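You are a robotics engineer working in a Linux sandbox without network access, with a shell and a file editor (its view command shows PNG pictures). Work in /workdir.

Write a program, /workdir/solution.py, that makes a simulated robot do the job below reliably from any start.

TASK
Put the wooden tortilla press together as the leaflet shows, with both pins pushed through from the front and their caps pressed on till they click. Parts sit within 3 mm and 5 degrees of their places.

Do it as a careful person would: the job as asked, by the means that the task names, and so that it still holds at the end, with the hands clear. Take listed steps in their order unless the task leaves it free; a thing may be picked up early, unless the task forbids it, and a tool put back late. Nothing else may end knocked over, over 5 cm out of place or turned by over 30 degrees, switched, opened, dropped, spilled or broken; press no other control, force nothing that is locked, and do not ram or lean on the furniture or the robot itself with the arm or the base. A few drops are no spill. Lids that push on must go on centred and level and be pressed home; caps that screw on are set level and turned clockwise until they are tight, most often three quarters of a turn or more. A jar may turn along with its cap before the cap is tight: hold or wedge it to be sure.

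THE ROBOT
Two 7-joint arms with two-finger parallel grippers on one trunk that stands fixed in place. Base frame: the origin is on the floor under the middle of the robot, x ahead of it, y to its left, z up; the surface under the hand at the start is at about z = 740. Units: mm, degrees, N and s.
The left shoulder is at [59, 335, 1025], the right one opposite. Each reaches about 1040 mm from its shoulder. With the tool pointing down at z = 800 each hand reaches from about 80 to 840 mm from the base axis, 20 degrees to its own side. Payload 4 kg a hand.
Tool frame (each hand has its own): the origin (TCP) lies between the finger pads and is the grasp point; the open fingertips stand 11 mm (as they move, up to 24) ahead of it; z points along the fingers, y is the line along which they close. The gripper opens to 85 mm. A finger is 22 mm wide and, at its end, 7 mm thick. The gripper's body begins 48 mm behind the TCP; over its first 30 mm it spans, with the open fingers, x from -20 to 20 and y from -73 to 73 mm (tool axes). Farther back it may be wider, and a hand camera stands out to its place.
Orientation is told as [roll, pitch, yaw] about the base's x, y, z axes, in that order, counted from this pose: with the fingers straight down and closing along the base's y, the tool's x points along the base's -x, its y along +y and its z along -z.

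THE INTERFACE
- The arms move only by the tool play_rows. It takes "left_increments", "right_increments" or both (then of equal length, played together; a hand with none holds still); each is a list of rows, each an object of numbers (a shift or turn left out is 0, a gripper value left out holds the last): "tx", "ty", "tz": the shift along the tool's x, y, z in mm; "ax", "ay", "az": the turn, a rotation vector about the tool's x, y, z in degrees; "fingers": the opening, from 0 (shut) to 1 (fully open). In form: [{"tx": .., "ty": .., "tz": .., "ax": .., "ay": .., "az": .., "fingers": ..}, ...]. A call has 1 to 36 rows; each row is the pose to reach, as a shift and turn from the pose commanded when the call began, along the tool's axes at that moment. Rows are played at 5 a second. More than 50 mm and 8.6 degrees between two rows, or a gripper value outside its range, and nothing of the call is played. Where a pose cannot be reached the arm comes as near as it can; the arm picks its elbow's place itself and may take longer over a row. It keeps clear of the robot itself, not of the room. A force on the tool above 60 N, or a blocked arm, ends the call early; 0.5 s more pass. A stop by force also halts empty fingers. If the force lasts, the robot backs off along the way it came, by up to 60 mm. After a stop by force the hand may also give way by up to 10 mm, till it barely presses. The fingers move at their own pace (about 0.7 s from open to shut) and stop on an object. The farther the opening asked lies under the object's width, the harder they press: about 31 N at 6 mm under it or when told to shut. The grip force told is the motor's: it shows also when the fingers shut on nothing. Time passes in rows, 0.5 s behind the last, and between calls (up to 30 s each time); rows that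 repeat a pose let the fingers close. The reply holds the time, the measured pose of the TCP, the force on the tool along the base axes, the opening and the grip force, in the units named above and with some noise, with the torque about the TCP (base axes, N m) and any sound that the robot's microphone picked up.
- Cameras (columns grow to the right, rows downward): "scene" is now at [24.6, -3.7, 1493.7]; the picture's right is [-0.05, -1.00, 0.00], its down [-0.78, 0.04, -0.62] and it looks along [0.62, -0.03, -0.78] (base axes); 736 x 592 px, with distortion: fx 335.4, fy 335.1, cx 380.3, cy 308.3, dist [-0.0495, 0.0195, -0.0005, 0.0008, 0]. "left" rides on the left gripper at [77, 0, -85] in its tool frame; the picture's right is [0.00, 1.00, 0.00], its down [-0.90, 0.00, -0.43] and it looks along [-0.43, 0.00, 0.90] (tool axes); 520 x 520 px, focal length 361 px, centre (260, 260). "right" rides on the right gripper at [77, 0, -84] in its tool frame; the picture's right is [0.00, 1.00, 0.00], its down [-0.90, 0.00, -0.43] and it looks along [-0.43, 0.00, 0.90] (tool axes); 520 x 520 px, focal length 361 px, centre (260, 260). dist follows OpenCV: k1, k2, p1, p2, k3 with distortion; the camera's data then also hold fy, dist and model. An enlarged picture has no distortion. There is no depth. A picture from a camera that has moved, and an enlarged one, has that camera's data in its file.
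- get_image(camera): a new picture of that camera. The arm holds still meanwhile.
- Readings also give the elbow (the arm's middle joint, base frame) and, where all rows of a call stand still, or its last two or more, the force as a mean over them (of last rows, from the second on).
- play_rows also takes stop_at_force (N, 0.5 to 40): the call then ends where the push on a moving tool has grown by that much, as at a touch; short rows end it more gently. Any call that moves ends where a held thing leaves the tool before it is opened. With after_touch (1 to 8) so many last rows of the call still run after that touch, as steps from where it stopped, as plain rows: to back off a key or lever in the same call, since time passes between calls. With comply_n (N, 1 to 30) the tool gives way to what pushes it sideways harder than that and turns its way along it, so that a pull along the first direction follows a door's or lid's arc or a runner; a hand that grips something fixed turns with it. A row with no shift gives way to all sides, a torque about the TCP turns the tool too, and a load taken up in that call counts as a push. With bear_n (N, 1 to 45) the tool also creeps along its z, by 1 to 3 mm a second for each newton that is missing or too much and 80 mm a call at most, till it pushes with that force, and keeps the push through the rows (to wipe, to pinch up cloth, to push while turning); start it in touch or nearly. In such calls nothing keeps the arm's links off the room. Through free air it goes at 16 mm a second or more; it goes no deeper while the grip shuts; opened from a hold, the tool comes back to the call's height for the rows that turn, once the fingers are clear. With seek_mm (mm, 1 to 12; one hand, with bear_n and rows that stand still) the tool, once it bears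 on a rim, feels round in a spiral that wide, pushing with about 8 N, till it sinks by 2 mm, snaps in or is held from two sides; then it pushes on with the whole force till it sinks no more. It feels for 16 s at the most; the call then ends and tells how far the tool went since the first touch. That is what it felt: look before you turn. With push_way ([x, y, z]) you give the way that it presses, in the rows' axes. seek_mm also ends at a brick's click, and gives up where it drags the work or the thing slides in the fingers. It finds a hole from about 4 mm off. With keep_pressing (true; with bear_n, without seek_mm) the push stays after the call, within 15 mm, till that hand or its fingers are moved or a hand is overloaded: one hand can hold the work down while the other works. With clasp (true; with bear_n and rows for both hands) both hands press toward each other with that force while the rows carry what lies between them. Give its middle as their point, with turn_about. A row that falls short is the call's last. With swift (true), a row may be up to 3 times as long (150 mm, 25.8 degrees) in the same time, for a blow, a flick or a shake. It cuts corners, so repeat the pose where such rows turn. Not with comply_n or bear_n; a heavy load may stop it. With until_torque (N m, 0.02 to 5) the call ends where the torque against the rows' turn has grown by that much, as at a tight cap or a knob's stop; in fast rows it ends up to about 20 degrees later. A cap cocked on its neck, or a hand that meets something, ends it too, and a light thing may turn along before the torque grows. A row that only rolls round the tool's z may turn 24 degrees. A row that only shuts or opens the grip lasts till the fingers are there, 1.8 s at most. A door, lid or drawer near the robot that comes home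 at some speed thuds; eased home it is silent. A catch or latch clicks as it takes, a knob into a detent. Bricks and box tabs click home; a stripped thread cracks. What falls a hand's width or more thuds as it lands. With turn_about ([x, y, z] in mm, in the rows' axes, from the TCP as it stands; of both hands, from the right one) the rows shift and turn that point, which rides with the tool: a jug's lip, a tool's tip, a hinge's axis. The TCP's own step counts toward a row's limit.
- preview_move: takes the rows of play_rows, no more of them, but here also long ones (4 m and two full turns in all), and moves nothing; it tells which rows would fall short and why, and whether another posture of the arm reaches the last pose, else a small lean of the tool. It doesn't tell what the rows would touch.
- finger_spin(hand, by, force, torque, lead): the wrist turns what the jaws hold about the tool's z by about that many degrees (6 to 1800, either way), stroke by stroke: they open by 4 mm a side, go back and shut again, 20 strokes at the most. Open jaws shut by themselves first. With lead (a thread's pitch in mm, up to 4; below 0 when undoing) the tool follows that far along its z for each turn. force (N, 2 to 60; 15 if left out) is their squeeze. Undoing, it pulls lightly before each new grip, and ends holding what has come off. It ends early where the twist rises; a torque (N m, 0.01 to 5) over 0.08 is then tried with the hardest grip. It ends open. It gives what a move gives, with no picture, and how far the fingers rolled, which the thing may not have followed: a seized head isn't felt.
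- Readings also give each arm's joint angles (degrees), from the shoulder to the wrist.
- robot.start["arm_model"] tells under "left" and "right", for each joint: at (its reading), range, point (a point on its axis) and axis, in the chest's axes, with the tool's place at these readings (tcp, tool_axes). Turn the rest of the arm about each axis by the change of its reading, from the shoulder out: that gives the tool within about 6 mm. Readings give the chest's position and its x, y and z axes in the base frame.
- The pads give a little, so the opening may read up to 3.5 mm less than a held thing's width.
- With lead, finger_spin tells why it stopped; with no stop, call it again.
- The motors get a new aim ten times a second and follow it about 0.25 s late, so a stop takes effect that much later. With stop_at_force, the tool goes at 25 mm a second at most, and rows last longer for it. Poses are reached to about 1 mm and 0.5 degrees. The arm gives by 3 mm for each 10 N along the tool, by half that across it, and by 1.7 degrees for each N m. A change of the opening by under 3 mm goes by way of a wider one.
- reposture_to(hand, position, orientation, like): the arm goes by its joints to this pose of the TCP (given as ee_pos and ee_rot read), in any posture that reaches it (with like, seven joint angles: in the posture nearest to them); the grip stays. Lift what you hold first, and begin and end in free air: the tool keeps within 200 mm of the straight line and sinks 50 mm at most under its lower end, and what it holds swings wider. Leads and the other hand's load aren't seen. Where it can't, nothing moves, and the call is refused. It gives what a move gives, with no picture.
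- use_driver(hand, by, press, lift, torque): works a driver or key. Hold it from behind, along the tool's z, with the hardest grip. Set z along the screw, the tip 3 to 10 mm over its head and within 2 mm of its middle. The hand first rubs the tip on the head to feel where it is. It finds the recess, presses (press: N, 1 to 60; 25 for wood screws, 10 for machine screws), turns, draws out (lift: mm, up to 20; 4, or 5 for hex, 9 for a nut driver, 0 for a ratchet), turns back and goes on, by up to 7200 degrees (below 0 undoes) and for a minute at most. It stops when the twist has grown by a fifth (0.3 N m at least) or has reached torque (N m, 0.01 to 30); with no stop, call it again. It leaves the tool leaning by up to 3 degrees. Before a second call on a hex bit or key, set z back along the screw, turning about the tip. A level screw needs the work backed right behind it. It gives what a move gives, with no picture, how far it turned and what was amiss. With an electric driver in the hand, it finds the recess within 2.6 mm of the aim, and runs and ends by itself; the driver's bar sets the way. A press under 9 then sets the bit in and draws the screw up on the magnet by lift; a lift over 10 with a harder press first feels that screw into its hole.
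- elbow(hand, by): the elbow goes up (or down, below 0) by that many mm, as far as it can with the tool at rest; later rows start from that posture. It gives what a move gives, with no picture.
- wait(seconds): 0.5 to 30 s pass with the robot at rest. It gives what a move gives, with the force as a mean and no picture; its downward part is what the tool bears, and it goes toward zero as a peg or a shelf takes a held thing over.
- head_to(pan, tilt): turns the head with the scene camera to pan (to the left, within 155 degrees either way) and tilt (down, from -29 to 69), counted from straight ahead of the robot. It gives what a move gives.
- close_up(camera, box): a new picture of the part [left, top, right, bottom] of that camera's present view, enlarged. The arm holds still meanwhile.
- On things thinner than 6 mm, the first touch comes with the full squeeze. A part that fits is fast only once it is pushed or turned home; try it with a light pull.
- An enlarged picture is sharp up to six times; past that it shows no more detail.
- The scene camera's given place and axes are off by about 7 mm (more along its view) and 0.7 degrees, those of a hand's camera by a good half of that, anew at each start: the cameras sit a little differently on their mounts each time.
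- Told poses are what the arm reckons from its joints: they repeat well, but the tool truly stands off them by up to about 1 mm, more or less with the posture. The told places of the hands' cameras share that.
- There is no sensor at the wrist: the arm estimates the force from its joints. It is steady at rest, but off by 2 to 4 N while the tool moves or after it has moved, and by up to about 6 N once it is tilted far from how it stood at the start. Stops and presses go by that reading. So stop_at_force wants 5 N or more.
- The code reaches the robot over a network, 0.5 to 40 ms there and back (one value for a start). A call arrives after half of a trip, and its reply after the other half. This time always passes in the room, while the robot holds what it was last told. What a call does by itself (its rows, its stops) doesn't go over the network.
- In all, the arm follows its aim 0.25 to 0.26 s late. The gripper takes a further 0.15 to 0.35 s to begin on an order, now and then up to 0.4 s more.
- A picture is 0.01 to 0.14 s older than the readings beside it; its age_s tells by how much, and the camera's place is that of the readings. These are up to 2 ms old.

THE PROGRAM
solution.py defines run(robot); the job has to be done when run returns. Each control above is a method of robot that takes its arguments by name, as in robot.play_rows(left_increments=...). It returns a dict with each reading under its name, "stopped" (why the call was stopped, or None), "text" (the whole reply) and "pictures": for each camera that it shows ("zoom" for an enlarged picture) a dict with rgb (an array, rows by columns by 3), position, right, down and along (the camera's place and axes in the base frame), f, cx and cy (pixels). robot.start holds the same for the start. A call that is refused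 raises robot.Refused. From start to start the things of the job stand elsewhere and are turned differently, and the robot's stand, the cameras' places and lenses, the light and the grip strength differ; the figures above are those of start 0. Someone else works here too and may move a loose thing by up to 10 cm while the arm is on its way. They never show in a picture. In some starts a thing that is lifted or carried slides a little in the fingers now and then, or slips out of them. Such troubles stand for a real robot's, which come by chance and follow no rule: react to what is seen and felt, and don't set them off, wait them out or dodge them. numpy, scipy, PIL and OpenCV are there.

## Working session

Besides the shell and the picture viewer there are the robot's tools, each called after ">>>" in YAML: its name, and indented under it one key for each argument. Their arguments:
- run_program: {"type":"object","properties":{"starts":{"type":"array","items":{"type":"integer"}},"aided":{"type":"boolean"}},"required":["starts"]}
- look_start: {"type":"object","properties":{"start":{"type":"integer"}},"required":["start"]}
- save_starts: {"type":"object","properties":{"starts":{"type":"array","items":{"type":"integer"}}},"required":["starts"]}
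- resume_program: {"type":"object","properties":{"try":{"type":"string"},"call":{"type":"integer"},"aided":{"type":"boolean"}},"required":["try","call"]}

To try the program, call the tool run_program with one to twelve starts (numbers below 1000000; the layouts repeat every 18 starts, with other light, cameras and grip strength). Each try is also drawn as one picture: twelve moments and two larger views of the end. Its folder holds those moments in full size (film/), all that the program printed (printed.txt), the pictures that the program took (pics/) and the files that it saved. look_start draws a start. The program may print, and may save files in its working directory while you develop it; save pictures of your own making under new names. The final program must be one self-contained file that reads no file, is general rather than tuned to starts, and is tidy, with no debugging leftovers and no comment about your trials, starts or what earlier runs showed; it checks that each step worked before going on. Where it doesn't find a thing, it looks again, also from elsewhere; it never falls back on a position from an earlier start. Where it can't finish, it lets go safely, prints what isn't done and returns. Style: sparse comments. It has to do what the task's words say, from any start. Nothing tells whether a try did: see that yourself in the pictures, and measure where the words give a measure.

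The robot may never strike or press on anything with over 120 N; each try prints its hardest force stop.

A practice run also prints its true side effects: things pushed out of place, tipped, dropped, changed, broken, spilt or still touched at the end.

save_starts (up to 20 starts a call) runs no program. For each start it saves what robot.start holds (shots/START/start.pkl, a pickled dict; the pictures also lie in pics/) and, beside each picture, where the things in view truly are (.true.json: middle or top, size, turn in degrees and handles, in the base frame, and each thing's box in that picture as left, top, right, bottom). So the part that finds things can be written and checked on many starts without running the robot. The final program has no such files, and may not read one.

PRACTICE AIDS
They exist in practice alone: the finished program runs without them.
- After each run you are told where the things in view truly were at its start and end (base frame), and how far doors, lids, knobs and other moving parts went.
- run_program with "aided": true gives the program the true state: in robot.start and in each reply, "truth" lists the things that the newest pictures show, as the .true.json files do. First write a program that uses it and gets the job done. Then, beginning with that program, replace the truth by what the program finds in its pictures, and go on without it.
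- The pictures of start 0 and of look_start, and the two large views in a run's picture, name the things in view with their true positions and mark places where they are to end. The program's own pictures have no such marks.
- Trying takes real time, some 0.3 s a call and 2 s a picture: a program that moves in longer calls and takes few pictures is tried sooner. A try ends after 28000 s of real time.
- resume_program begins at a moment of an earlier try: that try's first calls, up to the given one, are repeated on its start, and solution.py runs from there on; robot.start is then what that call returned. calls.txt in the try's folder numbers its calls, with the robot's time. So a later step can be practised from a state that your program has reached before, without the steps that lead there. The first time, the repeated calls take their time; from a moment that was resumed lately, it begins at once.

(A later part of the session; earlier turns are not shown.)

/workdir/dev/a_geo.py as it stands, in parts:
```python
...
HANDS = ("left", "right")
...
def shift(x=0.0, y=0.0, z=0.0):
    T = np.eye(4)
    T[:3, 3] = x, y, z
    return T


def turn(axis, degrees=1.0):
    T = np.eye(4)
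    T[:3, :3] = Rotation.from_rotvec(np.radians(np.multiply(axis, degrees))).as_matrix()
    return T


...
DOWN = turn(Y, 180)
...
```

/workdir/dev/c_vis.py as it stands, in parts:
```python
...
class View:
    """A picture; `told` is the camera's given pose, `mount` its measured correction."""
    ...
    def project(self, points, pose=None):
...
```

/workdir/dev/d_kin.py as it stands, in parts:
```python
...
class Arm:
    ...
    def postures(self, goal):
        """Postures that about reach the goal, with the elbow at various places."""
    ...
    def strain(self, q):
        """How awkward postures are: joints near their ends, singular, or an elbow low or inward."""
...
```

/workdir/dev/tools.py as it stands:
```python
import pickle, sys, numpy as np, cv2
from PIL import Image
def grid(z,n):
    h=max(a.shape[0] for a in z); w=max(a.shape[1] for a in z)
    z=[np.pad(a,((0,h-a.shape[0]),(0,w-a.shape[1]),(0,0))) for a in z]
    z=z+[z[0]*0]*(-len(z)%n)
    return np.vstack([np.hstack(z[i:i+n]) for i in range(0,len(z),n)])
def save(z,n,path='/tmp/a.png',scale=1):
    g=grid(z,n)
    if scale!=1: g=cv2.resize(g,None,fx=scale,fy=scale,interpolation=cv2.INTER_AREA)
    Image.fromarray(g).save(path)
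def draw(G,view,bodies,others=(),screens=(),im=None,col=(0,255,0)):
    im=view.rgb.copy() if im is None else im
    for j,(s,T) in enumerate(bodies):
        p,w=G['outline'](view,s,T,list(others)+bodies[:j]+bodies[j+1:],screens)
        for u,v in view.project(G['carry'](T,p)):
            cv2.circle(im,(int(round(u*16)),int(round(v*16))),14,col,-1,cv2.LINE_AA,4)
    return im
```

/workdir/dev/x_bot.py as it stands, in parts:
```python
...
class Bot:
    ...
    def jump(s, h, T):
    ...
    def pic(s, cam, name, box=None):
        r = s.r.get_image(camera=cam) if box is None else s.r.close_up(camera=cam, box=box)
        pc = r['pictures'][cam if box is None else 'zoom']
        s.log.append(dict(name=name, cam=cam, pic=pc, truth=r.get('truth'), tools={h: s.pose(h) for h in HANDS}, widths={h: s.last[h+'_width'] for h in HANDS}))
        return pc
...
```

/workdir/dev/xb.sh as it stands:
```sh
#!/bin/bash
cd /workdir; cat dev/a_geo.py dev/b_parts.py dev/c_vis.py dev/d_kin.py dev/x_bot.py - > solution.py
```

```bash
cd /workdir; cat dev/col.py; cat shots/0/*.true.json | head -c 3500; ls shots/0 shots/0/*; ls runs/009_start21 runs/009_start21/pics | head -60
```

```text
import sys,json; sys.path.insert(0,'dev')
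from tools import *
for f in ('a_geo','b_parts','c_vis'): exec(open(f'dev/{f}.py').read())
np.set_printoptions(precision=2,suppress=True,linewidth=200)
import matplotlib; matplotlib.use('Agg'); import matplotlib.pyplot as plt
fig,ax=plt.subplots(1,2,figsize=(15,7))
for s in range(18):
    d=pickle.load(open(f'shots/{s}/start.pkl','rb'))
    for cam in ('scene','left','right'):
        v=View(d['pictures'][cam],cam); T=json.load(open(f'shots/{s}/pics/000_{cam}.true.json'))['things']
        L=np.log(cv2.GaussianBlur(v.rgb.astype(np.float32),(0,0),.8)+4)
        f=np.dstack([L[...,0]-L[...,1],L[...,1]-L[...,2],L.mean(2)])
        g=np.stack(np.meshgrid(np.arange(350,800,10.),np.arange(-400,400,10.),[740.]),-1).reshape(-1,3)
        p=v.project(g); p=p[v.inside(p)].astype(int); t=f[p[:,1],p[:,0]]; b=t[:,0]+t[:,1]; t=t[b<np.percentile(b,40)]; ref=np.median(t,0)
        if cam=='scene': print(s,ref,end=' | ')
        def add(P,c,n=5):
            p=v.project(np.array(P,float)); p=p[v.inside(p)].round().astype(int)
            x=f[p[:,1],p[:,0]]-ref; ax[0].scatter(x[:,0],x[:,1],s=n,c=c); ax[1].scatter(x[:,0]+x[:,1],x[:,2],s=n,c=c)
        for t in T:
            M=shift(*t['centre'])@turn(Z,t['yaw']); n=t['name'].split()[-1]
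            if n=='base': add(carry(M,box((-60,0,60),(-40,40),(15,))),'orange')
            if n=='post': add(carry(M,box((0,),(0,),(-20,0,20,35))),'k')
            if n=='lid': add(carry(M,box((0,25,50),(0,),(26,))),'brown')
            if n=='rest': add(carry(M,box((0,50),(-35,35),(0,))),'y')
            if n=='cap': add(carry(M,[[0,0,0]]),'r')
            if n=='leaflet': add(carry(M,box((-190,-100,0,100,190),(-95,),(-120,))),'c')
        add(g[::150],'b',2)
for a in ax: a.grid()
plt.tight_layout(); plt.savefig('/tmp/a.png',dpi=80)
shots/0/start.pkl

shots/0:
pics
start.pkl

shots/0/pics:
000_left.json
000_left.png
000_left.true.json
000_right.json
000_right.png
000_right.true.json
000_scene.json
000_scene.png
000_scene.true.json
runs/009_start21:
calls.txt
film
film.png
log.pkl
pics
printed.txt
solution.py

runs/009_start21/pics:
140_zoom.json
140_zoom.png
147_zoom.json
147_zoom.png
149_scene.json
149_scene.png
161_right.json
161_right.png
162_left.json
162_left.png
163_scene.json
163_scene.png
181_right.json
181_right.png
182_left.json
182_left.png
185_scene.json
185_scene.png
197_scene.json
197_scene.png
198_zoom.json
198_zoom.pngcat: 'shots/0/*.true.json': No such file or directory
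```

View /workdir/start0/pics/000_scene.png

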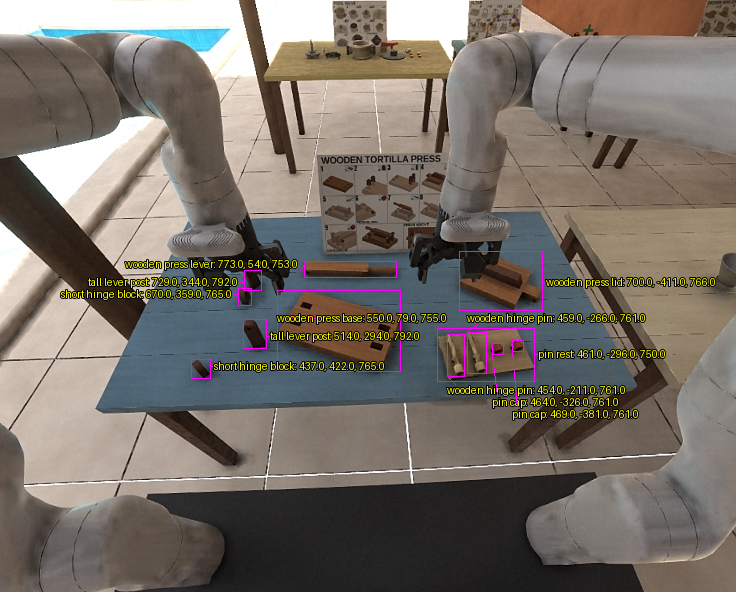

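```bash
cd /workdir; ls runs/002_start0/pics runs/003_start3/pics | head -40; cat shots/0/pics/000_scene.true.json | python -c "
import json,sys
d=json.load(sys.stdin)
print({k:v for k,v in d.items() if k!='things'})
for t in d['things']: print(t)"; python - <<'E'
import json
for s in range(18):
    T={}
    for cam in ('scene','left','right'):
        for t in json.load(open(f'shots/{s}/pics/000_{cam}.true.json'))['things']:
            T[(t['name'],tuple(t['centre']))]=t
    print(s,' '.join(f"{k[0].split()[-1]}({t['centre'][0]:.0f},{t['centre'][1]:.0f},{t['yaw']:.0f})" for k,t in sorted(T.items()) if k[0].split()[-1] not in('pin','cap')))
E
```

```text
runs/002_start0/pics:
000_left.json
000_left.png
000_right.json
000_right.png
000_scene.json
000_scene.png
001_zoom.json
001_zoom.png
002_zoom.json
002_zoom.png
003_zoom.json
003_zoom.png
004_zoom.json
004_zoom.png
005_zoom.json
005_zoom.png
006_zoom.json
006_zoom.png
007_zoom.json
007_zoom.png
008_zoom.json
008_zoom.png
009_zoom.json
009_zoom.png

runs/003_start3/pics:
000_left.json
000_left.png
000_right.json
000_right.png
000_scene.json
000_scene.png
003_scene.json
003_scene.png
004_zoom.json
004_zoom.png
006_right.json
006_right.png
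007_zoom.json
{'time_s': 0.0}
{'name': 'wooden press base', 'centre': [550.0, 79.0, 755.0], 'size': [290.0, 160.0, 30.0], 'yaw': 68.0, 'tilt': 0, 'foot_top_z': [740.0, 770.0], 'box': [277, 290, 400, 371]}
{'name': 'short hinge block', 'centre': [437.0, 422.0, 765.0], 'size': [30.0, 18.0, 49.0], 'yaw': 44.0, 'tilt': 0, 'foot_top_z': [740.0, 789.0], 'box': [191, 359, 210, 378]}
{'name': 'tall lever post', 'centre': [514.0, 294.0, 792.0], 'size': [30.0, 18.0, 103.0], 'yaw': 92.0, 'tilt': 0, 'foot_top_z': [740.0, 843.0], 'box': [243, 319, 266, 348]}
{'name': 'short hinge block', 'centre': [670.0, 359.0, 765.0], 'size': [30.0, 18.0, 49.0], 'yaw': -4.0, 'tilt': 0, 'foot_top_z': [740.0, 789.0], 'box': [238, 288, 251, 305]}
{'name': 'tall lever post', 'centre': [729.0, 344.0, 792.0], 'size': [30.0, 18.0, 103.0], 'yaw': 138.0, 'tilt': 0, 'foot_top_z': [740.0, 843.0], 'box': [244, 270, 261, 290]}
{'name': 'wooden press lid', 'centre': [700.0, -411.0, 766.0], 'size': [224.0, 160.0, 53.0], 'yaw': 55.0, 'tilt': 0, 'foot_top_z': [740.0, 793.0], 'box': [459, 251, 542, 310]}
{'name': 'wooden press lever', 'centre': [773.0, 54.0, 753.0], 'size': [285.0, 40.0, 26.0], 'yaw': 85.0, 'tilt': 0, 'foot_top_z': [740.0, 766.0], 'box': [304, 261, 396, 277]}
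{'name': 'wooden hinge pin', 'centre': [454.0, -211.0, 761.0], 'size': [22.0, 22.0, 114.0], 'yaw': -85.0, 'tilt': 90, 'foot_top_z': [750.0, 772.0], 'box': [447, 334, 464, 376]}
{'name': 'wooden hinge pin', 'centre': [459.0, -266.0, 761.0], 'size': [22.0, 22.0, 114.0], 'yaw': -85.0, 'tilt': 90, 'foot_top_z': [750.0, 772.0], 'box': [467, 332, 486, 373]}
{'name': 'pin cap', 'centre': [464.0, -326.0, 761.0], 'size': [22.0, 22.0, 21.0], 'yaw': -85.0, 'tilt': 90, 'foot_top_z': [749.0, 772.0], 'box': [492, 343, 503, 354]}
{'name': 'pin cap', 'centre': [469.0, -381.0, 761.0], 'size': [22.0, 22.0, 21.0], 'yaw': -85.0, 'tilt': 90, 'foot_top_z': [749.0, 772.0], 'box': [512, 340, 523, 351]}
{'name': 'pin rest', 'centre': [461.0, -296.0, 750.0], 'size': [220.0, 125.0, 21.0], 'yaw': -85.0, 'tilt': 0, 'foot_top_z': [740.0, 761.0], 'box': [437, 328, 534, 381]}
0 rest(461,-296,-85) block(437,422,44) block(670,359,-4) post(514,294,92) post(729,344,138) base(550,79,68) lever(773,54,85) lid(700,-411,55)
1 rest(483,-345,-102) block(413,9,116) block(660,255,77) post(467,206,-89) post(557,286,-88) base(607,-6,67) lever(442,392,-86) lid(734,-413,121)
2 leaflet(855,214,-79) rest(484,-246,-84) block(365,589,165) block(440,374,-116) post(655,199,3) post(676,453,177) base(471,90,85) lever(605,411,86) lid(698,-214,-2)
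3 leaflet(756,-65,-89) rest(372,-350,-76) block(396,311,158) block(646,369,-97) post(371,380,-177) post(682,255,-176) base(450,-22,-81) lever(419,228,174) lid(622,-393,-173)
4 rest(473,-333,-89) block(386,381,-75) block(486,395,-50) post(524,299,-166) post(570,247,100) base(641,-45,-159) lever(709,453,-180) lid(711,-406,-114)
5 rest(514,-401,-83) block(436,-83,98) block(532,388,146) post(598,419,-171) post(796,255,62) base(614,-87,4) lever(582,114,-27) lid(742,-442,-16)
6 rest(493,-282,-89) block(477,253,-107) block(503,341,-118) post(627,462,-66) post(763,416,-64) base(628,54,29) lever(739,282,-171) lid(738,-281,-63)
7 leaflet(741,31,-90) rest(372,-403,-108) block(434,206,-173) block(581,406,77) post(357,82,78) post(494,119,-69) base(498,-84,-90) lever(278,121,89) lid(621,-384,97)
8 rest(490,-355,-93) block(590,101,141) block(834,339,170) post(438,346,30) post(699,457,-75) base(720,-21,89) lever(565,260,4) lid(733,-350,-38)
9 rest(555,-360,-90) block(614,195,137) post(530,258,-148) post(673,263,-162) base(741,-104,-102) lever(658,115,-5) lid(765,-417,-20)
10 rest(356,-255,-93) block(525,271,178) block(588,324,-27) post(470,413,-73) post(525,217,52) base(426,69,-180) lever(361,347,-76) lid(561,-218,83)
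11 rest(570,-366,-75) block(544,266,17) block(761,380,59) post(607,254,-4) post(753,264,146) base(649,-64,106) lever(640,174,166) lid(806,-417,98)
12 rest(517,-375,-94) block(438,168,151) block(477,340,153) post(590,128,-141) post(690,93,147) base(642,-120,12) lever(628,330,-100) lid(751,-430,141)
13 rest(479,-309,-95) block(411,-74,-32) block(667,263,-148) post(421,232,96) post(503,280,-79) base(684,70,-76) lever(503,100,97) lid(699,-364,-10)
14 leaflet(884,90,-89) rest(455,-250,-104) block(417,270,-80) block(567,553,103) post(578,488,106) post(722,302,-118) base(585,-6,4) lever(544,313,114) lid(795,-324,152)
15 rest(333,-281,-89) block(284,178,86) block(332,357,-44) post(294,411,-133) post(535,320,80) base(484,11,-31) lever(462,243,176) lid(616,-357,-75)
16 leaflet(780,101,-101) rest(353,-291,-95) block(455,404,158) block(534,336,30) post(280,120,-75) post(574,390,44) base(469,14,97) lever(441,253,7) lid(578,-291,-29)
17 rest(391,-392,-85) block(414,256,-100) block(754,243,162) post(490,321,173) post(504,435,82) base(597,-118,12) lever(470,104,-159) lid(608,-382,74)
```

```bash
cd /workdir; python - <<'E'
import sys; sys.path.insert(0,'dev')
from tools import *
import glob
z=[np.array(Image.open(f).convert('RGB')) for f in sorted(glob.glob('runs/002_start0/pics/00[1-4]_zoom.png'))]
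print([a.shape for a in z])
save(z,2)
E
```

```text
[(589, 736, 3), (589, 736, 3), (589, 736, 3), (589, 736, 3)]
```

View /tmp/a.png

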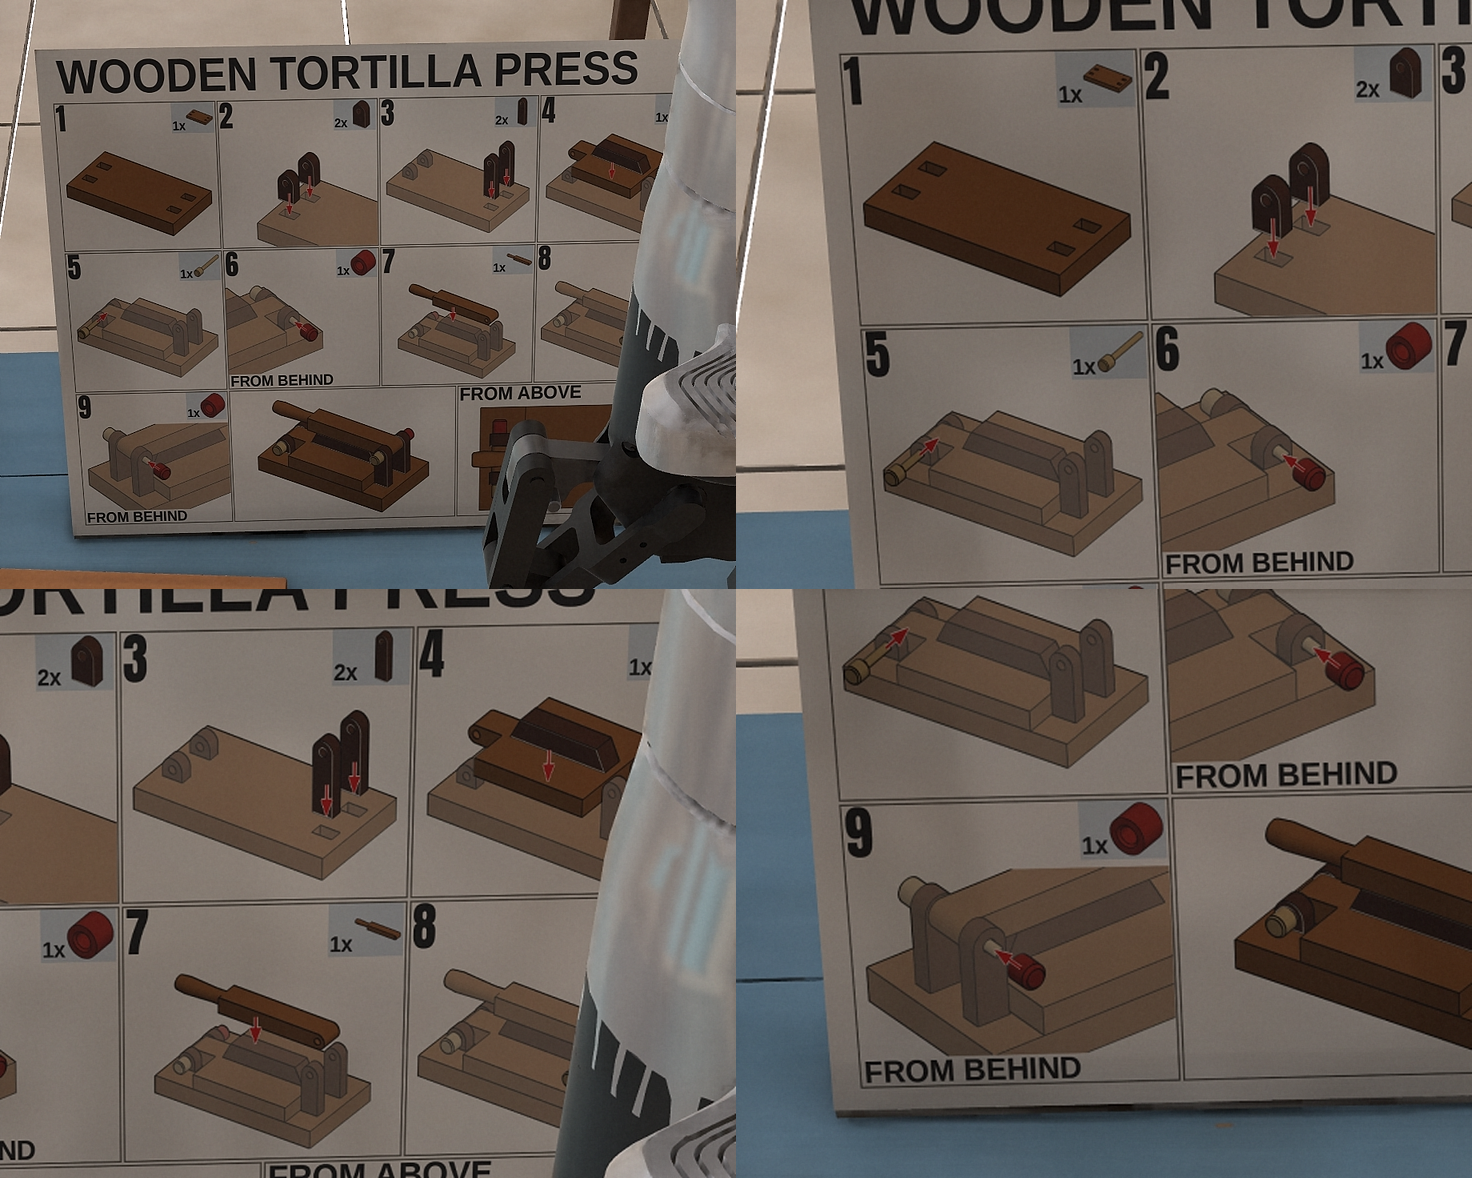

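```bash
cd /workdir; mkdir -p dev/old; cp dev/*.py dev/old/; python - <<'E'
import re
s=open('dev/a_geo.py').read()
s=s.replace("""    T[:3, :3] = Rotation.from_rotvec(np.radians(np.multiply(axis, degrees))).as_matrix()
""","""    T[:3, :3] = cv2.Rodrigues(np.radians(np.multiply(axis, degrees)))[0]
""")
open('dev/a_geo.py','w').write(s)
E
cat > dev/x_collect.py <<'E'
import pickle
def run(robot):
    b = Bot(robot)
    for h, sd in zip(HANDS, (1, -1)):
        A = b.arm[h]
        best = None
        for yaw in range(0, 360, 30):
            T = shift(150, sd * 660, 1080) @ turn(Z, yaw) @ DOWN
            q = A.postures(T)
            if len(q):
                c = (A.strain(q) + np.abs(q - b.q(h)).sum(1) / 500).min()
                if best is None or c < best[0]: best = (c, T, yaw)
        print(h, best[0], best[2])
        b.jump(h, best[1]); print(b.q(h), b.last[h + '_elbow'])
    b.pic('scene', 'plain')
    v = View(b.log[-1]['pic'], 'scene')
    for i, P in enumerate([(600, 380, 740), (620, 0, 740), (600, -340, 740)]):
        (u, w), = v.project(np.array([P], float))
        b.pic('scene', 'tile%d' % i, [int(u - 125), int(w - 100), int(u - 125) + 250, int(w - 100) + 200])
    b.save()
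E
cat dev/a_geo.py dev/old/b_parts.py dev/c_vis.py dev/d_kin.py dev/x_bot.py dev/x_collect.py > solution.py
```

```text
(no output)
```

>>> run_program:
  starts: [0,1,2,3,4,5,6,7,8,9,10,11]
  aided: true

```text
start 0: the program ran to its end; ended at 8 s after 6 calls; force stops 0; side effects: none; picture: runs/010_start0/film.png
truly, at the start (base frame, mm): wooden press base middle [550.0, 79.0, 755.0], turned 68.0 degrees; short hinge block middle [437.0, 422.0, 765.0], turned 44.0 degrees; tall lever post middle [514.0, 294.0, 792.0], turned 92.0 degrees; short hinge block middle [670.0, 359.0, 765.0], turned -4.0 degrees; tall lever post middle [729.0, 344.0, 792.0], turned 138.0 degrees; wooden press lid middle [700.0, -411.0, 766.0], turned 55.0 degrees; wooden press lever middle [773.0, 54.0, 753.0], turned 85.0 degrees; wooden hinge pin middle [454.0, -211.0, 761.0], turned -85.0 degrees; wooden hinge pin middle [459.0, -266.0, 761.0], turned -85.0 degrees; pin cap middle [464.0, -326.0, 761.0], turned -85.0 degrees; pin cap middle [469.0, -381.0, 761.0], turned -85.0 degrees; pin rest middle [461.0, -296.0, 750.0], turned -85.0 degrees
truly, at the end (base frame, mm): wooden press base middle [550.0, 79.0, 755.0], turned 68.0 degrees; short hinge block middle [437.0, 422.0, 765.0], turned 44.0 degrees; tall lever post middle [514.0, 294.0, 792.0], turned 92.0 degrees; short hinge block middle [670.0, 359.0, 765.0], turned -4.0 degrees; tall lever post middle [729.0, 344.0, 792.0], turned 138.0 degrees; wooden press lid middle [700.0, -411.0, 766.0], turned 55.0 degrees; wooden press lever middle [773.0, 54.0, 753.0], turned 85.0 degrees; wooden hinge pin middle [454.0, -211.0, 761.0], turned -85.0 degrees; wooden hinge pin middle [459.0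, -266.0, 761.0], turned -85.0 degrees; pin cap middle [464.0, -326.0, 761.0], turned -85.0 degrees; pin cap middle [469.0, -381.0, 761.0], turned -85.0 degrees
left 0.28567059611165047 120
jump left [-63.4  -8.4  39.5   5.5  -8.2  -0.  -16.2] dq 3.4 miss [0.8 0.3] dt 3.5 []
[-72.    4.5   3.6  95.5  -0.6  80.2 135.6] [65.0, 363.0, 1444.0]
right 0.3178698198860755 240
jump right [-74.6 -14.4  37.   11.4 -11.3  -0.6  -8.2] dq 8.6 miss [0.6 0.2] dt 4.0 []
[-66.9   4.1   8.8  95.9  -0.6  79.9 135.9] [67.1, -360.9, 1444.2]

start 1: the program ran to its end; ended at 8 s after 6 calls; force stops 0; side effects: none; picture: runs/010_start1/film.png
truly, at the start (base frame, mm): wooden press base middle [607.0, -6.0, 755.0], turned 67.0 degrees; short hinge block middle [660.0, 255.0, 765.0], turned 77.0 degrees; tall lever post middle [467.0, 206.0, 792.0], turned -89.0 degrees; short hinge block middle [413.0, 9.0, 765.0], turned 116.0 degrees; tall lever post middle [557.0, 286.0, 792.0], turned -88.0 degrees; wooden press lid middle [734.0, -413.0, 766.0], turned 121.0 degrees; wooden press lever middle [442.0, 392.0, 753.0], turned -86.0 degrees; wooden hinge pin middle [501.0, -262.0, 761.0], turned -102.0 degrees; wooden hinge pin middle [489.0, -315.0, 761.0], turned -102.0 degrees; pin cap middle [476.0, -374.0, 761.0], turned -102.0 degrees; pin cap middle [465.0, -428.0, 761.0], turned -102.0 degrees; pin rest middle [483.0, -345.0, 750.0], turned -102.0 degrees
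truly, at the end (base frame, mm): wooden press base middle [607.0, -6.0, 755.0], turned 67.0 degrees; short hinge block middle [660.0, 255.0, 765.0], turned 77.0 degrees; tall lever post middle [467.0, 206.0, 792.0], turned -89.0 degrees; short hinge block middle [413.0, 9.0, 765.0], turned 116.0 degrees; tall lever post middle [557.0, 286.0, 792.0], turned -88.0 degrees; wooden press lid middle [734.0, -413.0, 766.0], turned 121.0 degrees; wooden press lever middle [442.0, 392.0, 753.0], turned -86.0 degrees; wooden hinge pin middle [501.0, -262.0, 761.0], turned -102.0 degrees; wooden hinge pin middle [489.0, -315.0, 761.0], turned -102.0 degrees; pin cap middle [476.0, -374.0, 761.0], turned -102.0 degrees; pin cap middle [465.0, -428.0, 761.0], turned -102.0 degrees
left 0.3489433215949021 120
jump left [-57.4 -18.7  44.6  15.1 -16.1  -2.8 -18.3] dq 1.8 miss [0.9 0.2] dt 3.2 []
[-73.3   4.3   2.   95.7  -0.2  79.9 135.2] [64.0, 361.9, 1443.9]
right 0.3334392127975871 240
jump right [-77.3 -16.4  37.3  14.2 -12.5  -2.   -5.4] dq 7.2 miss [0.3 0.2] dt 4.1 []
[-68.3   4.4   7.4  95.7  -0.7  80.2 135.7] [67.2, -363.0, 1444.0]

start 2: the program ran to its end; ended at 10 s after 6 calls; force stops 0; side effects: none; picture: runs/010_start2/film.png
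truly, at the start (base frame, mm): wooden press base middle [471.0, 90.0, 755.0], turned 85.0 degrees; short hinge block middle [365.0, 589.0, 765.0], turned 165.0 degrees; tall lever post middle [655.0, 199.0, 792.0], turned 3.0 degrees; short hinge block middle [440.0, 374.0, 765.0], turned -116.0 degrees; tall lever post middle [676.0, 453.0, 792.0], turned 177.0 degrees; wooden press lid middle [698.0, -214.0, 766.0], turned -2.0 degrees; wooden press lever middle [605.0, 411.0, 753.0], turned 86.0 degrees; wooden hinge pin middle [475.0, -161.0, 761.0], turned -84.0 degrees; wooden hinge pin middle [481.0, -216.0, 761.0], turned -84.0 degrees; pin cap middle [487.0, -276.0, 761.0], turned -84.0 degrees; pin cap middle [493.0, -331.0, 761.0], turned -84.0 degrees; pin rest middle [484.0, -246.0, 750.0], turned -84.0 degrees; leaflet middle [855.0, 214.0, 873.0], turned -79.0 degrees
truly, at the end (base frame, mm): wooden press base middle [471.0, 90.0, 755.0], turned 85.0 degrees; short hinge block middle [365.0, 589.0, 765.0], turned 165.0 degrees; tall lever post middle [655.0, 199.0, 792.0], turned 3.0 degrees; short hinge block middle [440.0, 374.0, 765.0], turned -116.0 degrees; tall lever post middle [676.0, 453.0, 792.0], turned 177.0 degrees; wooden press lid middle [698.0, -214.0, 766.0], turned -2.0 degrees; wooden press lever middle [605.0, 411.0, 753.0], turned 86.0 degrees; wooden hinge pin middle [475.0, -161.0, 761.0], turned -84.0 degrees; wooden hinge pin middle [481.0, -216.0, 761.0], turned -84.0 degrees; pin cap middle [487.0, -276.0, 761.0], turned -84.0 degrees; pin cap middle [493.0, -331.0, 761.0], turned -84.0 degrees
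left 0.3890010630305916 30
jump left [-89.2 -18.5 -32.8  13.   12.5   1.9  25.9] dq 8.5 miss [0.5 0.1] dt 4.6 []
[ -67.2    4.3    8.7   95.9   -0.8   79.9 -134. ] [66.9, 362.0, 1443.9]
right 0.3482927722413821 240
jump right [-95.4 -18.   18.5  22.   -6.9  -5.   -6.8] dq 6.4 miss [0.1 0.2] dt 4.8 []
[-69.    4.4   6.6  95.6  -0.6  80.2 135.6] [66.8, -361.9, 1444.1]

start 3: the program ran to its end; ended at 8 s after 6 calls; force stops 0; side effects: none; picture: runs/010_start3/film.png
truly, at the start (base frame, mm): wooden press base middle [450.0, -22.0, 755.0], turned -81.0 degrees; short hinge block middle [396.0, 311.0, 765.0], turned 158.0 degrees; tall lever post middle [682.0, 255.0, 792.0], turned -176.0 degrees; short hinge block middle [646.0, 369.0, 765.0], turned -97.0 degrees; tall lever post middle [371.0, 380.0, 792.0], turned -177.0 degrees; wooden press lid middle [622.0, -393.0, 766.0], turned -173.0 degrees; wooden press lever middle [419.0, 228.0, 753.0], turned 174.0 degrees; wooden hinge pin middle [352.0, -268.0, 761.0], turned -76.0 degrees; wooden hinge pin middle [365.0, -321.0, 761.0], turned -76.0 degrees; pin cap middle [379.0, -380.0, 761.0], turned -76.0 degrees; pin cap middle [392.0, -433.0, 761.0], turned -76.0 degrees; pin rest middle [372.0, -350.0, 750.0], turned -76.0 degrees; leaflet middle [756.0, -65.0, 873.0], turned -89.0 degrees
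truly, at the end (base frame, mm): wooden press base middle [450.0, -22.0, 755.0], turned -81.0 degrees; short hinge block middle [396.0, 311.0, 765.0], turned 158.0 degrees; tall lever post middle [682.0, 255.0, 792.0], turned -176.0 degrees; short hinge block middle [646.0, 369.0, 765.0], turned -97.0 degrees; tall lever post middle [371.0, 380.0, 792.0], turned -177.0 degrees; wooden press lid middle [622.0, -393.0, 766.0], turned -173.0 degrees; wooden press lever middle [419.0, 228.0, 753.0], turned 174.0 degrees; wooden hinge pin middle [352.0, -268.0, 761.0], turned -76.0 degrees; wooden hinge pin middle [365.0, -321.0, 761.0], turned -76.0 degrees; pin cap middle [379.0, -380.0, 761.0], turned -76.0 degrees; pin cap middle [392.0, -433.0, 761.0], turned -76.0 degrees
left 0.36911018577811094 120
jump left [-68.  -26.1  40.2  12.3 -19.9   6.7 -10. ] dq 4.5 miss [0.1 0.2] dt 3.7 []
[-70.7   4.3   4.7  95.7  -0.4  80.  135.6] [65.9, 361.8, 1443.8]
right 0.3457019522707827 240
jump right [-44.9 -17.4  71.8   8.1 -20.8  -5.4  -2.9] dq 0.4 miss [0.3 0.2] dt 4.0 []
[-74.7   4.5   0.6  95.6  -0.3  80.  135.3] [64.1, -363.1, 1444.1]

start 4: the program ran to its end; ended at 7 s after 6 calls; force stops 0; side effects: none; picture: runs/010_start4/film.png
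truly, at the start (base frame, mm): wooden press base middle [641.0, -45.0, 755.0], turned -159.0 degrees; short hinge block middle [386.0, 381.0, 765.0], turned -75.0 degrees; tall lever post middle [570.0, 247.0, 792.0], turned 100.0 degrees; short hinge block middle [486.0, 395.0, 765.0], turned -50.0 degrees; tall lever post middle [524.0, 299.0, 792.0], turned -166.0 degrees; wooden press lid middle [711.0, -406.0, 766.0], turned -114.0 degrees; wooden press lever middle [709.0, 453.0, 753.0], turned -180.0 degrees; wooden hinge pin middle [471.0, -248.0, 761.0], turned -89.0 degrees; wooden hinge pin middle [472.0, -303.0, 761.0], turned -89.0 degrees; pin cap middle [473.0, -363.0, 761.0], turned -89.0 degrees; pin cap middle [474.0, -418.0, 761.0], turned -89.0 degrees; pin rest middle [473.0, -333.0, 750.0], turned -89.0 degrees
truly, at the end (base frame, mm): wooden press base middle [641.0, -45.0, 755.0], turned -159.0 degrees; short hinge block middle [386.0, 381.0, 765.0], turned -75.0 degrees; tall lever post middle [570.0, 247.0, 792.0], turned 100.0 degrees; short hinge block middle [486.0, 395.0, 765.0], turned -50.0 degrees; tall lever post middle [524.0, 299.0, 792.0], turned -166.0 degrees; wooden press lid middle [711.0, -406.0, 766.0], turned -114.0 degrees; wooden press lever middle [709.0, 453.0, 753.0], turned -180.0 degrees; wooden hinge pin middle [471.0, -248.0, 761.0], turned -89.0 degrees; wooden hinge pin middle [472.0, -303.0, 761.0], turned -89.0 degrees; pin cap middle [473.0, -363.0, 761.0], turned -89.0 degrees; pin cap middle [474.0, -418.0, 761.0], turned -89.0 degrees
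left 0.32107090947960015 120
jump left [-70.6 -16.4  24.4  11.6  -8.6   3.  -24.5] dq 5.0 miss [0.2 0.1] dt 3.8 []
[-70.3   4.2   5.2  95.9  -0.5  79.9 135.6] [66.0, 362.1, 1443.9]
right 0.3764516488049524 240
jump right [-62.3 -27.9  48.4  10.6 -24.5   6.3  -6.8] dq 1.7 miss [0.6 0.2] dt 3.4 []
[-73.3   4.3   1.9  95.9  -0.2  79.8 135.1] [64.2, -361.8, 1444.0]

start 5: the program ran to its end; ended at 8 s after 6 calls; force stops 0; side effects: none; picture: runs/010_start5/film.png
truly, at the start (base frame, mm): wooden press base middle [614.0, -87.0, 755.0], turned 4.0 degrees; short hinge block middle [436.0, -83.0, 765.0], turned 98.0 degrees; tall lever post middle [598.0, 419.0, 792.0], turned -171.0 degrees; short hinge block middle [532.0, 388.0, 765.0], turned 146.0 degrees; tall lever post middle [796.0, 255.0, 792.0], turned 62.0 degrees; wooden press lid middle [742.0, -442.0, 766.0], turned -16.0 degrees; wooden press lever middle [582.0, 114.0, 753.0], turned -27.0 degrees; wooden hinge pin middle [503.0, -316.0, 761.0], turned -83.0 degrees; wooden hinge pin middle [510.0, -371.0, 761.0], turned -83.0 degrees; pin cap middle [517.0, -431.0, 761.0], turned -83.0 degrees; pin cap middle [524.0, -486.0, 761.0], turned -83.0 degrees; pin rest middle [514.0, -401.0, 750.0], turned -83.0 degrees
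truly, at the end (base frame, mm): wooden press base middle [614.0, -87.0, 755.0], turned 4.0 degrees; short hinge block middle [436.0, -83.0, 765.0], turned 98.0 degrees; tall lever post middle [598.0, 419.0, 792.0], turned -171.0 degrees; short hinge block middle [532.0, 388.0, 765.0], turned 146.0 degrees; tall lever post middle [796.0, 255.0, 792.0], turned 62.0 degrees; wooden press lid middle [742.0, -442.0, 766.0], turned -16.0 degrees; wooden press lever middle [582.0, 114.0, 753.0], turned -27.0 degrees; wooden hinge pin middle [503.0, -316.0, 761.0], turned -83.0 degrees; wooden hinge pin middle [510.0, -371.0, 761.0], turned -83.0 degrees; pin cap middle [517.0, -431.0, 761.0], turned -83.0 degrees; pin cap middle [524.0, -486.0, 761.0], turned -83.0 degrees
left 0.3789329258633507 120
jump left [-74.8 -27.9  36.   16.6 -18.9   5.4  -8.5] dq 5.8 miss [0.6 0.1] dt 4.0 []
[-69.5   4.2   6.   95.8  -0.4  80.  135.7] [65.9, 361.1, 1443.9]
right 0.3999212207272773 240
jump right [-42.6 -25.8  70.5  14.5 -28.2  -8.2  -8.7] dq 1.8 miss [0.7 0.2] dt 4.0 []
[-76.6   4.6  -1.6  95.4   0.1  80.1 135.1] [63.1, -364.0, 1444.1]

start 6: the program ran to its end; ended at 8 s after 6 calls; force stops 0; side effects: none; picture: runs/010_start6/film.png
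truly, at the start (base frame, mm): wooden press base middle [628.0, 54.0, 755.0], turned 29.0 degrees; short hinge block middle [477.0, 253.0, 765.0], turned -107.0 degrees; tall lever post middle [627.0, 462.0, 792.0], turned -66.0 degrees; short hinge block middle [503.0, 341.0, 765.0], turned -118.0 degrees; tall lever post middle [763.0, 416.0, 792.0], turned -64.0 degrees; wooden press lid middle [738.0, -281.0, 766.0], turned -63.0 degrees; wooden press lever middle [739.0, 282.0, 753.0], turned -171.0 degrees; wooden hinge pin middle [491.0, -197.0, 761.0], turned -89.0 degrees; wooden hinge pin middle [493.0, -252.0, 761.0], turned -89.0 degrees; pin cap middle [494.0, -312.0, 761.0], turned -89.0 degrees; pin cap middle [495.0, -367.0, 761.0], turned -89.0 degrees; pin rest middle [493.0, -282.0, 750.0], turned -89.0 degrees
truly, at the end (base frame, mm): wooden press base middle [628.0, 54.0, 755.0], turned 29.0 degrees; short hinge block middle [477.0, 253.0, 765.0], turned -107.0 degrees; tall lever post middle [627.0, 462.0, 792.0], turned -66.0 degrees; short hinge block middle [503.0, 341.0, 765.0], turned -118.0 degrees; tall lever post middle [763.0, 416.0, 792.0], turned -64.0 degrees; wooden press lid middle [738.0, -281.0, 766.0], turned -63.0 degrees; wooden press lever middle [739.0, 282.0, 753.0], turned -171.0 degrees; wooden hinge pin middle [491.0, -197.0, 761.0], turned -89.0 degrees; wooden hinge pin middle [493.0, -252.0, 761.0], turned -89.0 degrees; pin cap middle [494.0, -312.0, 761.0], turned -89.0 degrees; pin cap middle [495.0, -367.0, 761.0], turned -89.0 degrees
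left 0.3673376633827925 120
jump left [-36.1 -19.9  67.7  12.2 -22.4  -7.  -16.9] dq 1.3 miss [0.5 0.4] dt 3.8 []
[-76.1   4.6  -1.1  95.3   0.   80.2 134.7] [62.9, 363.9, 1444.1]
right 0.3835495167821411 240
jump right [-77.5 -29.   34.4  17.8 -18.8   5.5  -7.4] dq 7.1 miss [0.6 0.2] dt 4.1 []
[-68.5   4.3   7.3  95.7  -0.7  80.1 135.9] [66.8, -362.0, 1444.3]

start 7: the program ran to its end; ended at 11 s after 6 calls; force stops 0; side effects: none; picture: runs/010_start7/film.png
truly, at the start (base frame, mm): wooden press base middle [498.0, -84.0, 755.0], turned -90.0 degrees; short hinge block middle [581.0, 406.0, 765.0], turned 77.0 degrees; tall lever post middle [494.0, 119.0, 792.0], turned -69.0 degrees; short hinge block middle [434.0, 206.0, 765.0], turned -173.0 degrees; tall lever post middle [357.0, 82.0, 792.0], turned 78.0 degrees; wooden press lid middle [621.0, -384.0, 766.0], turned 97.0 degrees; wooden press lever middle [278.0, 121.0, 753.0], turned 89.0 degrees; wooden hinge pin middle [398.0, -323.0, 761.0], turned -108.0 degrees; wooden hinge pin middle [381.0, -375.0, 761.0], turned -108.0 degrees; pin cap middle [362.0, -432.0, 761.0], turned -108.0 degrees; pin cap middle [345.0, -485.0, 761.0], turned -108.0 degrees; leaflet middle [741.0, 31.0, 873.0], turned -90.0 degrees; pin rest middle [372.0, -403.0, 750.0], turned -108.0 degrees
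truly, at the end (base frame, mm): wooden press base middle [498.0, -84.0, 755.0], turned -90.0 degrees; short hinge block middle [581.0, 406.0, 765.0], turned 77.0 degrees; tall lever post middle [494.0, 119.0, 792.0], turned -69.0 degrees; short hinge block middle [434.0, 206.0, 765.0], turned -173.0 degrees; tall lever post middle [357.0, 82.0, 792.0], turned 78.0 degrees; wooden press lid middle [621.0, -384.0, 766.0], turned 97.0 degrees; wooden press lever middle [278.0, 121.0, 753.0], turned 89.0 degrees; wooden hinge pin middle [398.0, -323.0, 761.0], turned -108.0 degrees; wooden hinge pin middle [381.0, -375.0, 761.0], turned -108.0 degrees; pin cap middle [362.0, -432.0, 761.0], turned -108.0 degrees; pin cap middle [345.0, -485.0, 761.0], turned -108.0 degrees
left 0.4351166819568628 120
jump left [-92.4 -30.7  23.   38.6 -12.9 -10.   -8.4] dq 6.6 miss [0.9 0.2] dt 4.8 []
[-68.7   4.3   6.8  95.7  -0.4  80.1 135.4] [67.1, 362.0, 1444.0]
right 0.7011321141749216 240
jump right [-131.7   44.8   -8.     2.7  -43.5  -13.4    4.8] dq 0.1 miss [0.5 0.1] dt 6.5 []
[-13.4   6.7  69.7  97.1  -6.4  80.5 144.1] [110.9, -352.2, 1442.2]

start 8: the program ran to its end; ended at 8 s after 6 calls; force stops 0; side effects: none; picture: runs/010_start8/film.png
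truly, at the start (base frame, mm): wooden press base middle [720.0, -21.0, 755.0], turned 89.0 degrees; short hinge block middle [834.0, 339.0, 765.0], turned 170.0 degrees; tall lever post middle [438.0, 346.0, 792.0], turned 30.0 degrees; short hinge block middle [590.0, 101.0, 765.0], turned 141.0 degrees; tall lever post middle [699.0, 457.0, 792.0], turned -75.0 degrees; wooden press lid middle [733.0, -350.0, 766.0], turned -38.0 degrees; wooden press lever middle [565.0, 260.0, 753.0], turned 4.0 degrees; wooden hinge pin middle [494.0, -270.0, 761.0], turned -93.0 degrees; wooden hinge pin middle [491.0, -325.0, 761.0], turned -93.0 degrees; pin cap middle [489.0, -385.0, 761.0], turned -93.0 degrees; pin cap middle [486.0, -440.0, 761.0], turned -93.0 degrees; pin rest middle [490.0, -355.0, 750.0], turned -93.0 degrees
truly, at the end (base frame, mm): wooden press base middle [720.0, -21.0, 755.0], turned 89.0 degrees; short hinge block middle [834.0, 339.0, 765.0], turned 170.0 degrees; tall lever post middle [438.0, 346.0, 792.0], turned 30.0 degrees; short hinge block middle [590.0, 101.0, 765.0], turned 141.0 degrees; tall lever post middle [699.0, 457.0, 792.0], turned -75.0 degrees; wooden press lid middle [733.0, -350.0, 766.0], turned -38.0 degrees; wooden press lever middle [565.0, 260.0, 753.0], turned 4.0 degrees; wooden hinge pin middle [494.0, -270.0, 761.0], turned -93.0 degrees; wooden hinge pin middle [491.0, -325.0, 761.0], turned -93.0 degrees; pin cap middle [489.0, -385.0, 761.0], turned -93.0 degrees; pin cap middle [486.0, -440.0, 761.0], turned -93.0 degrees
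left 0.3285185978973304 120
jump left [-47.7 -17.5  50.9   9.1 -17.    0.3 -20.4] dq 1.2 miss [0.3 0.2] dt 3.1 []
[-76.    4.3  -1.   95.7   0.   79.8 135. ] [62.1, 362.0, 1444.0]
right 0.33839891736682226 240
jump right [-82.8 -16.   30.8  17.2 -10.2  -3.9  -6.8] dq 7.9 miss [0.6 0.3] dt 4.3 []
[-67.5   4.    8.1  96.1  -0.5  79.7 135.9] [67.2, -360.0, 1443.9]

start 9: the program ran to its end; ended at 9 s after 6 calls; force stops 0; side effects: none; picture: runs/010_start9/film.png
truly, at the start (base frame, mm): wooden press base middle [741.0, -104.0, 755.0], turned -102.0 degrees; short hinge block middle [614.0, 195.0, 765.0], turned 137.0 degrees; tall lever post middle [673.0, 263.0, 792.0], turned -162.0 degrees; tall lever post middle [530.0, 258.0, 792.0], turned -148.0 degrees; wooden press lid middle [765.0, -417.0, 766.0], turned -20.0 degrees; wooden press lever middle [658.0, 115.0, 753.0], turned -5.0 degrees; wooden hinge pin middle [555.0, -275.0, 761.0], turned -90.0 degrees; wooden hinge pin middle [555.0, -330.0, 761.0], turned -90.0 degrees; pin cap middle [555.0, -391.0, 761.0], turned -90.0 degrees; pin cap middle [555.0, -446.0, 761.0], turned -90.0 degrees; pin rest middle [555.0, -360.0, 750.0], turned -90.0 degrees
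truly, at the end (base frame, mm): wooden press base middle [741.0, -104.0, 755.0], turned -102.0 degrees; short hinge block middle [614.0, 195.0, 765.0], turned 137.0 degrees; tall lever post middle [673.0, 263.0, 792.0], turned -162.0 degrees; short hinge block middle [836.0, 392.0, 765.0], turned -135.0 degrees; tall lever post middle [530.0, 258.0, 792.0], turned -148.0 degrees; wooden press lid middle [765.0, -417.0, 766.0], turned -20.0 degrees; wooden press lever middle [658.0, 115.0, 753.0], turned -5.0 degrees; wooden hinge pin middle [555.0, -275.0, 761.0], turned -90.0 degrees; wooden hinge pin middle [555.0, -330.0, 761.0], turned -90.0 degrees; pin cap middle [555.0, -391.0, 761.0], turned -90.0 degrees; pin cap middle [555.0, -446.0, 761.0], turned -90.0 degrees
left 0.31957880155031915 120
jump left [-75.9 -15.6  36.3   9.9 -11.9   1.9  -6.8] dq 8.0 miss [0.8 0.3] dt 4.1 []
[-67.5   4.1   8.2  96.   -0.6  79.7 135.6] [66.9, 361.1, 1443.8]
right 0.4052767436452175 240
jump right [-31.5 -27.6  82.2  10.5 -31.7  -9.8  -7.8] dq 1.9 miss [0.5 0.1] dt 4.4 []
[-76.7   4.5  -1.7  95.5   0.   80.  135. ] [62.1, -363.0, 1444.0]

start 10: the program ran to its end; ended at 9 s after 6 calls; force stops 0; side effects: none; picture: runs/010_start10/film.png
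truly, at the start (base frame, mm): wooden press base middle [426.0, 69.0, 755.0], turned -180.0 degrees; short hinge block middle [588.0, 324.0, 765.0], turned -27.0 degrees; tall lever post middle [525.0, 217.0, 792.0], turned 52.0 degrees; short hinge block middle [525.0, 271.0, 765.0], turned 178.0 degrees; tall lever post middle [470.0, 413.0, 792.0], turned -73.0 degrees; wooden press lid middle [561.0, -218.0, 766.0], turned 83.0 degrees; wooden press lever middle [361.0, 347.0, 753.0], turned -76.0 degrees; wooden hinge pin middle [360.0, -170.0, 761.0], turned -93.0 degrees; wooden hinge pin middle [358.0, -225.0, 761.0], turned -93.0 degrees; pin cap middle [355.0, -285.0, 761.0], turned -93.0 degrees; pin cap middle [352.0, -340.0, 761.0], turned -93.0 degrees; pin rest middle [356.0, -255.0, 750.0], turned -93.0 degrees
truly, at the end (base frame, mm): wooden press base middle [426.0, 69.0, 755.0], turned -180.0 degrees; short hinge block middle [588.0, 324.0, 765.0], turned -27.0 degrees; tall lever post middle [525.0, 217.0, 792.0], turned 52.0 degrees; short hinge block middle [525.0, 271.0, 765.0], turned 178.0 degrees; tall lever post middle [470.0, 413.0, 792.0], turned -73.0 degrees; wooden press lid middle [561.0, -218.0, 766.0], turned 83.0 degrees; wooden press lever middle [361.0, 347.0, 753.0], turned -76.0 degrees; wooden hinge pin middle [360.0, -170.0, 761.0], turned -93.0 degrees; wooden hinge pin middle [358.0, -225.0, 761.0], turned -93.0 degrees; pin cap middle [355.0, -285.0, 761.0], turned -93.0 degrees; pin cap middle [352.0, -340.0, 761.0], turned -93.0 degrees
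left 0.43737985065881985 30
jump left [-98.5 -21.3 -40.7   6.7  17.4   8.   25.2] dq 5.3 miss [0.1 0.2] dt 5.0 []
[ -70.2    4.2    5.5   95.8   -0.7   79.9 -134.1] [65.9, 361.8, 1444.0]
right 0.324966383369169 240
jump right [-73.5 -15.9  40.3  11.7 -13.1  -0.7  -5.8] dq 8.4 miss [0.2 0.2] dt 3.9 []
[-67.2   4.3   8.6  95.8  -0.7  80.  136. ] [67.1, -361.8, 1444.1]

start 11: the program ran to its end; ended at 7 s after 6 calls; force stops 0; side effects: none; picture: runs/010_start11/film.png
truly, at the start (base frame, mm): wooden press base middle [649.0, -64.0, 755.0], turned 106.0 degrees; short hinge block middle [544.0, 266.0, 765.0], turned 17.0 degrees; tall lever post middle [753.0, 264.0, 792.0], turned 146.0 degrees; short hinge block middle [761.0, 380.0, 765.0], turned 59.0 degrees; tall lever post middle [607.0, 254.0, 792.0], turned -4.0 degrees; wooden press lid middle [806.0, -417.0, 766.0], turned 98.0 degrees; wooden press lever middle [640.0, 174.0, 753.0], turned 166.0 degrees; wooden hinge pin middle [548.0, -284.0, 761.0], turned -75.0 degrees; wooden hinge pin middle [562.0, -337.0, 761.0], turned -75.0 degrees; pin cap middle [578.0, -396.0, 761.0], turned -75.0 degrees; pin cap middle [592.0, -449.0, 761.0], turned -75.0 degrees; pin rest middle [570.0, -366.0, 750.0], turned -75.0 degrees
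truly, at the end (base frame, mm): wooden press base middle [649.0, -64.0, 755.0], turned 106.0 degrees; short hinge block middle [544.0, 266.0, 765.0], turned 17.0 degrees; tall lever post middle [753.0, 264.0, 792.0], turned 146.0 degrees; short hinge block middle [761.0, 380.0, 765.0], turned 59.0 degrees; tall lever post middle [607.0, 254.0, 792.0], turned -4.0 degrees; wooden press lid middle [806.0, -417.0, 766.0], turned 98.0 degrees; wooden press lever middle [640.0, 174.0, 753.0], turned 166.0 degrees; wooden hinge pin middle [548.0, -284.0, 761.0], turned -75.0 degrees; wooden hinge pin middle [562.0, -337.0, 761.0], turned -75.0 degrees; pin cap middle [578.0, -396.0, 761.0], turned -75.0 degrees; pin cap middle [592.0, -449.0, 761.0], turned -75.0 degrees
left 0.36407995290613526 120
jump left [-71.5 -24.8  36.   15.8 -17.2   3.6 -11.8] dq 6.6 miss [0.6 0.3] dt 3.9 []
[-69.    4.2   6.8  95.8  -0.8  80.1 135.7] [65.9, 362.1, 1444.1]
right 0.32441721494933173 240
jump right [-51.8 -13.7  60.    8.3 -15.7  -3.4  -7.7] dq 2.6 miss [0.6 0.2] dt 3.4 []
[-77.3   4.4  -2.2  95.7   0.   79.9 135.1] [62.1, -362.1, 1444.1]
```

```bash
cd /workdir; sed -i 's/print(h, best\[0\], best\[2\])/pass/; s/; print(b.q(h), b.last\[h + ._elbow.\])//' solution.py; sed -i "s/^        print('jump', h.*$/        pass/" solution.py; tail -20 solution.py
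```

```text
import pickle
def run(robot):
    b = Bot(robot)
    for h, sd in zip(HANDS, (1, -1)):
        A = b.arm[h]
        best = None
        for yaw in range(0, 360, 30):
            T = shift(150, sd * 660, 1080) @ turn(Z, yaw) @ DOWN
            q = A.postures(T)
            if len(q):
                c = (A.strain(q) + np.abs(q - b.q(h)).sum(1) / 500).min()
                if best is None or c < best[0]: best = (c, T, yaw)
        pass
        b.jump(h, best[1])
    b.pic('scene', 'plain')
    v = View(b.log[-1]['pic'], 'scene')
    for i, P in enumerate([(600, 380, 740), (620, 0, 740), (600, -340, 740)]):
        (u, w), = v.project(np.array([P], float))
        b.pic('scene', 'tile%d' % i, [int(u - 125), int(w - 100), int(u - 125) + 250, int(w - 100) + 200])
    b.save()
```

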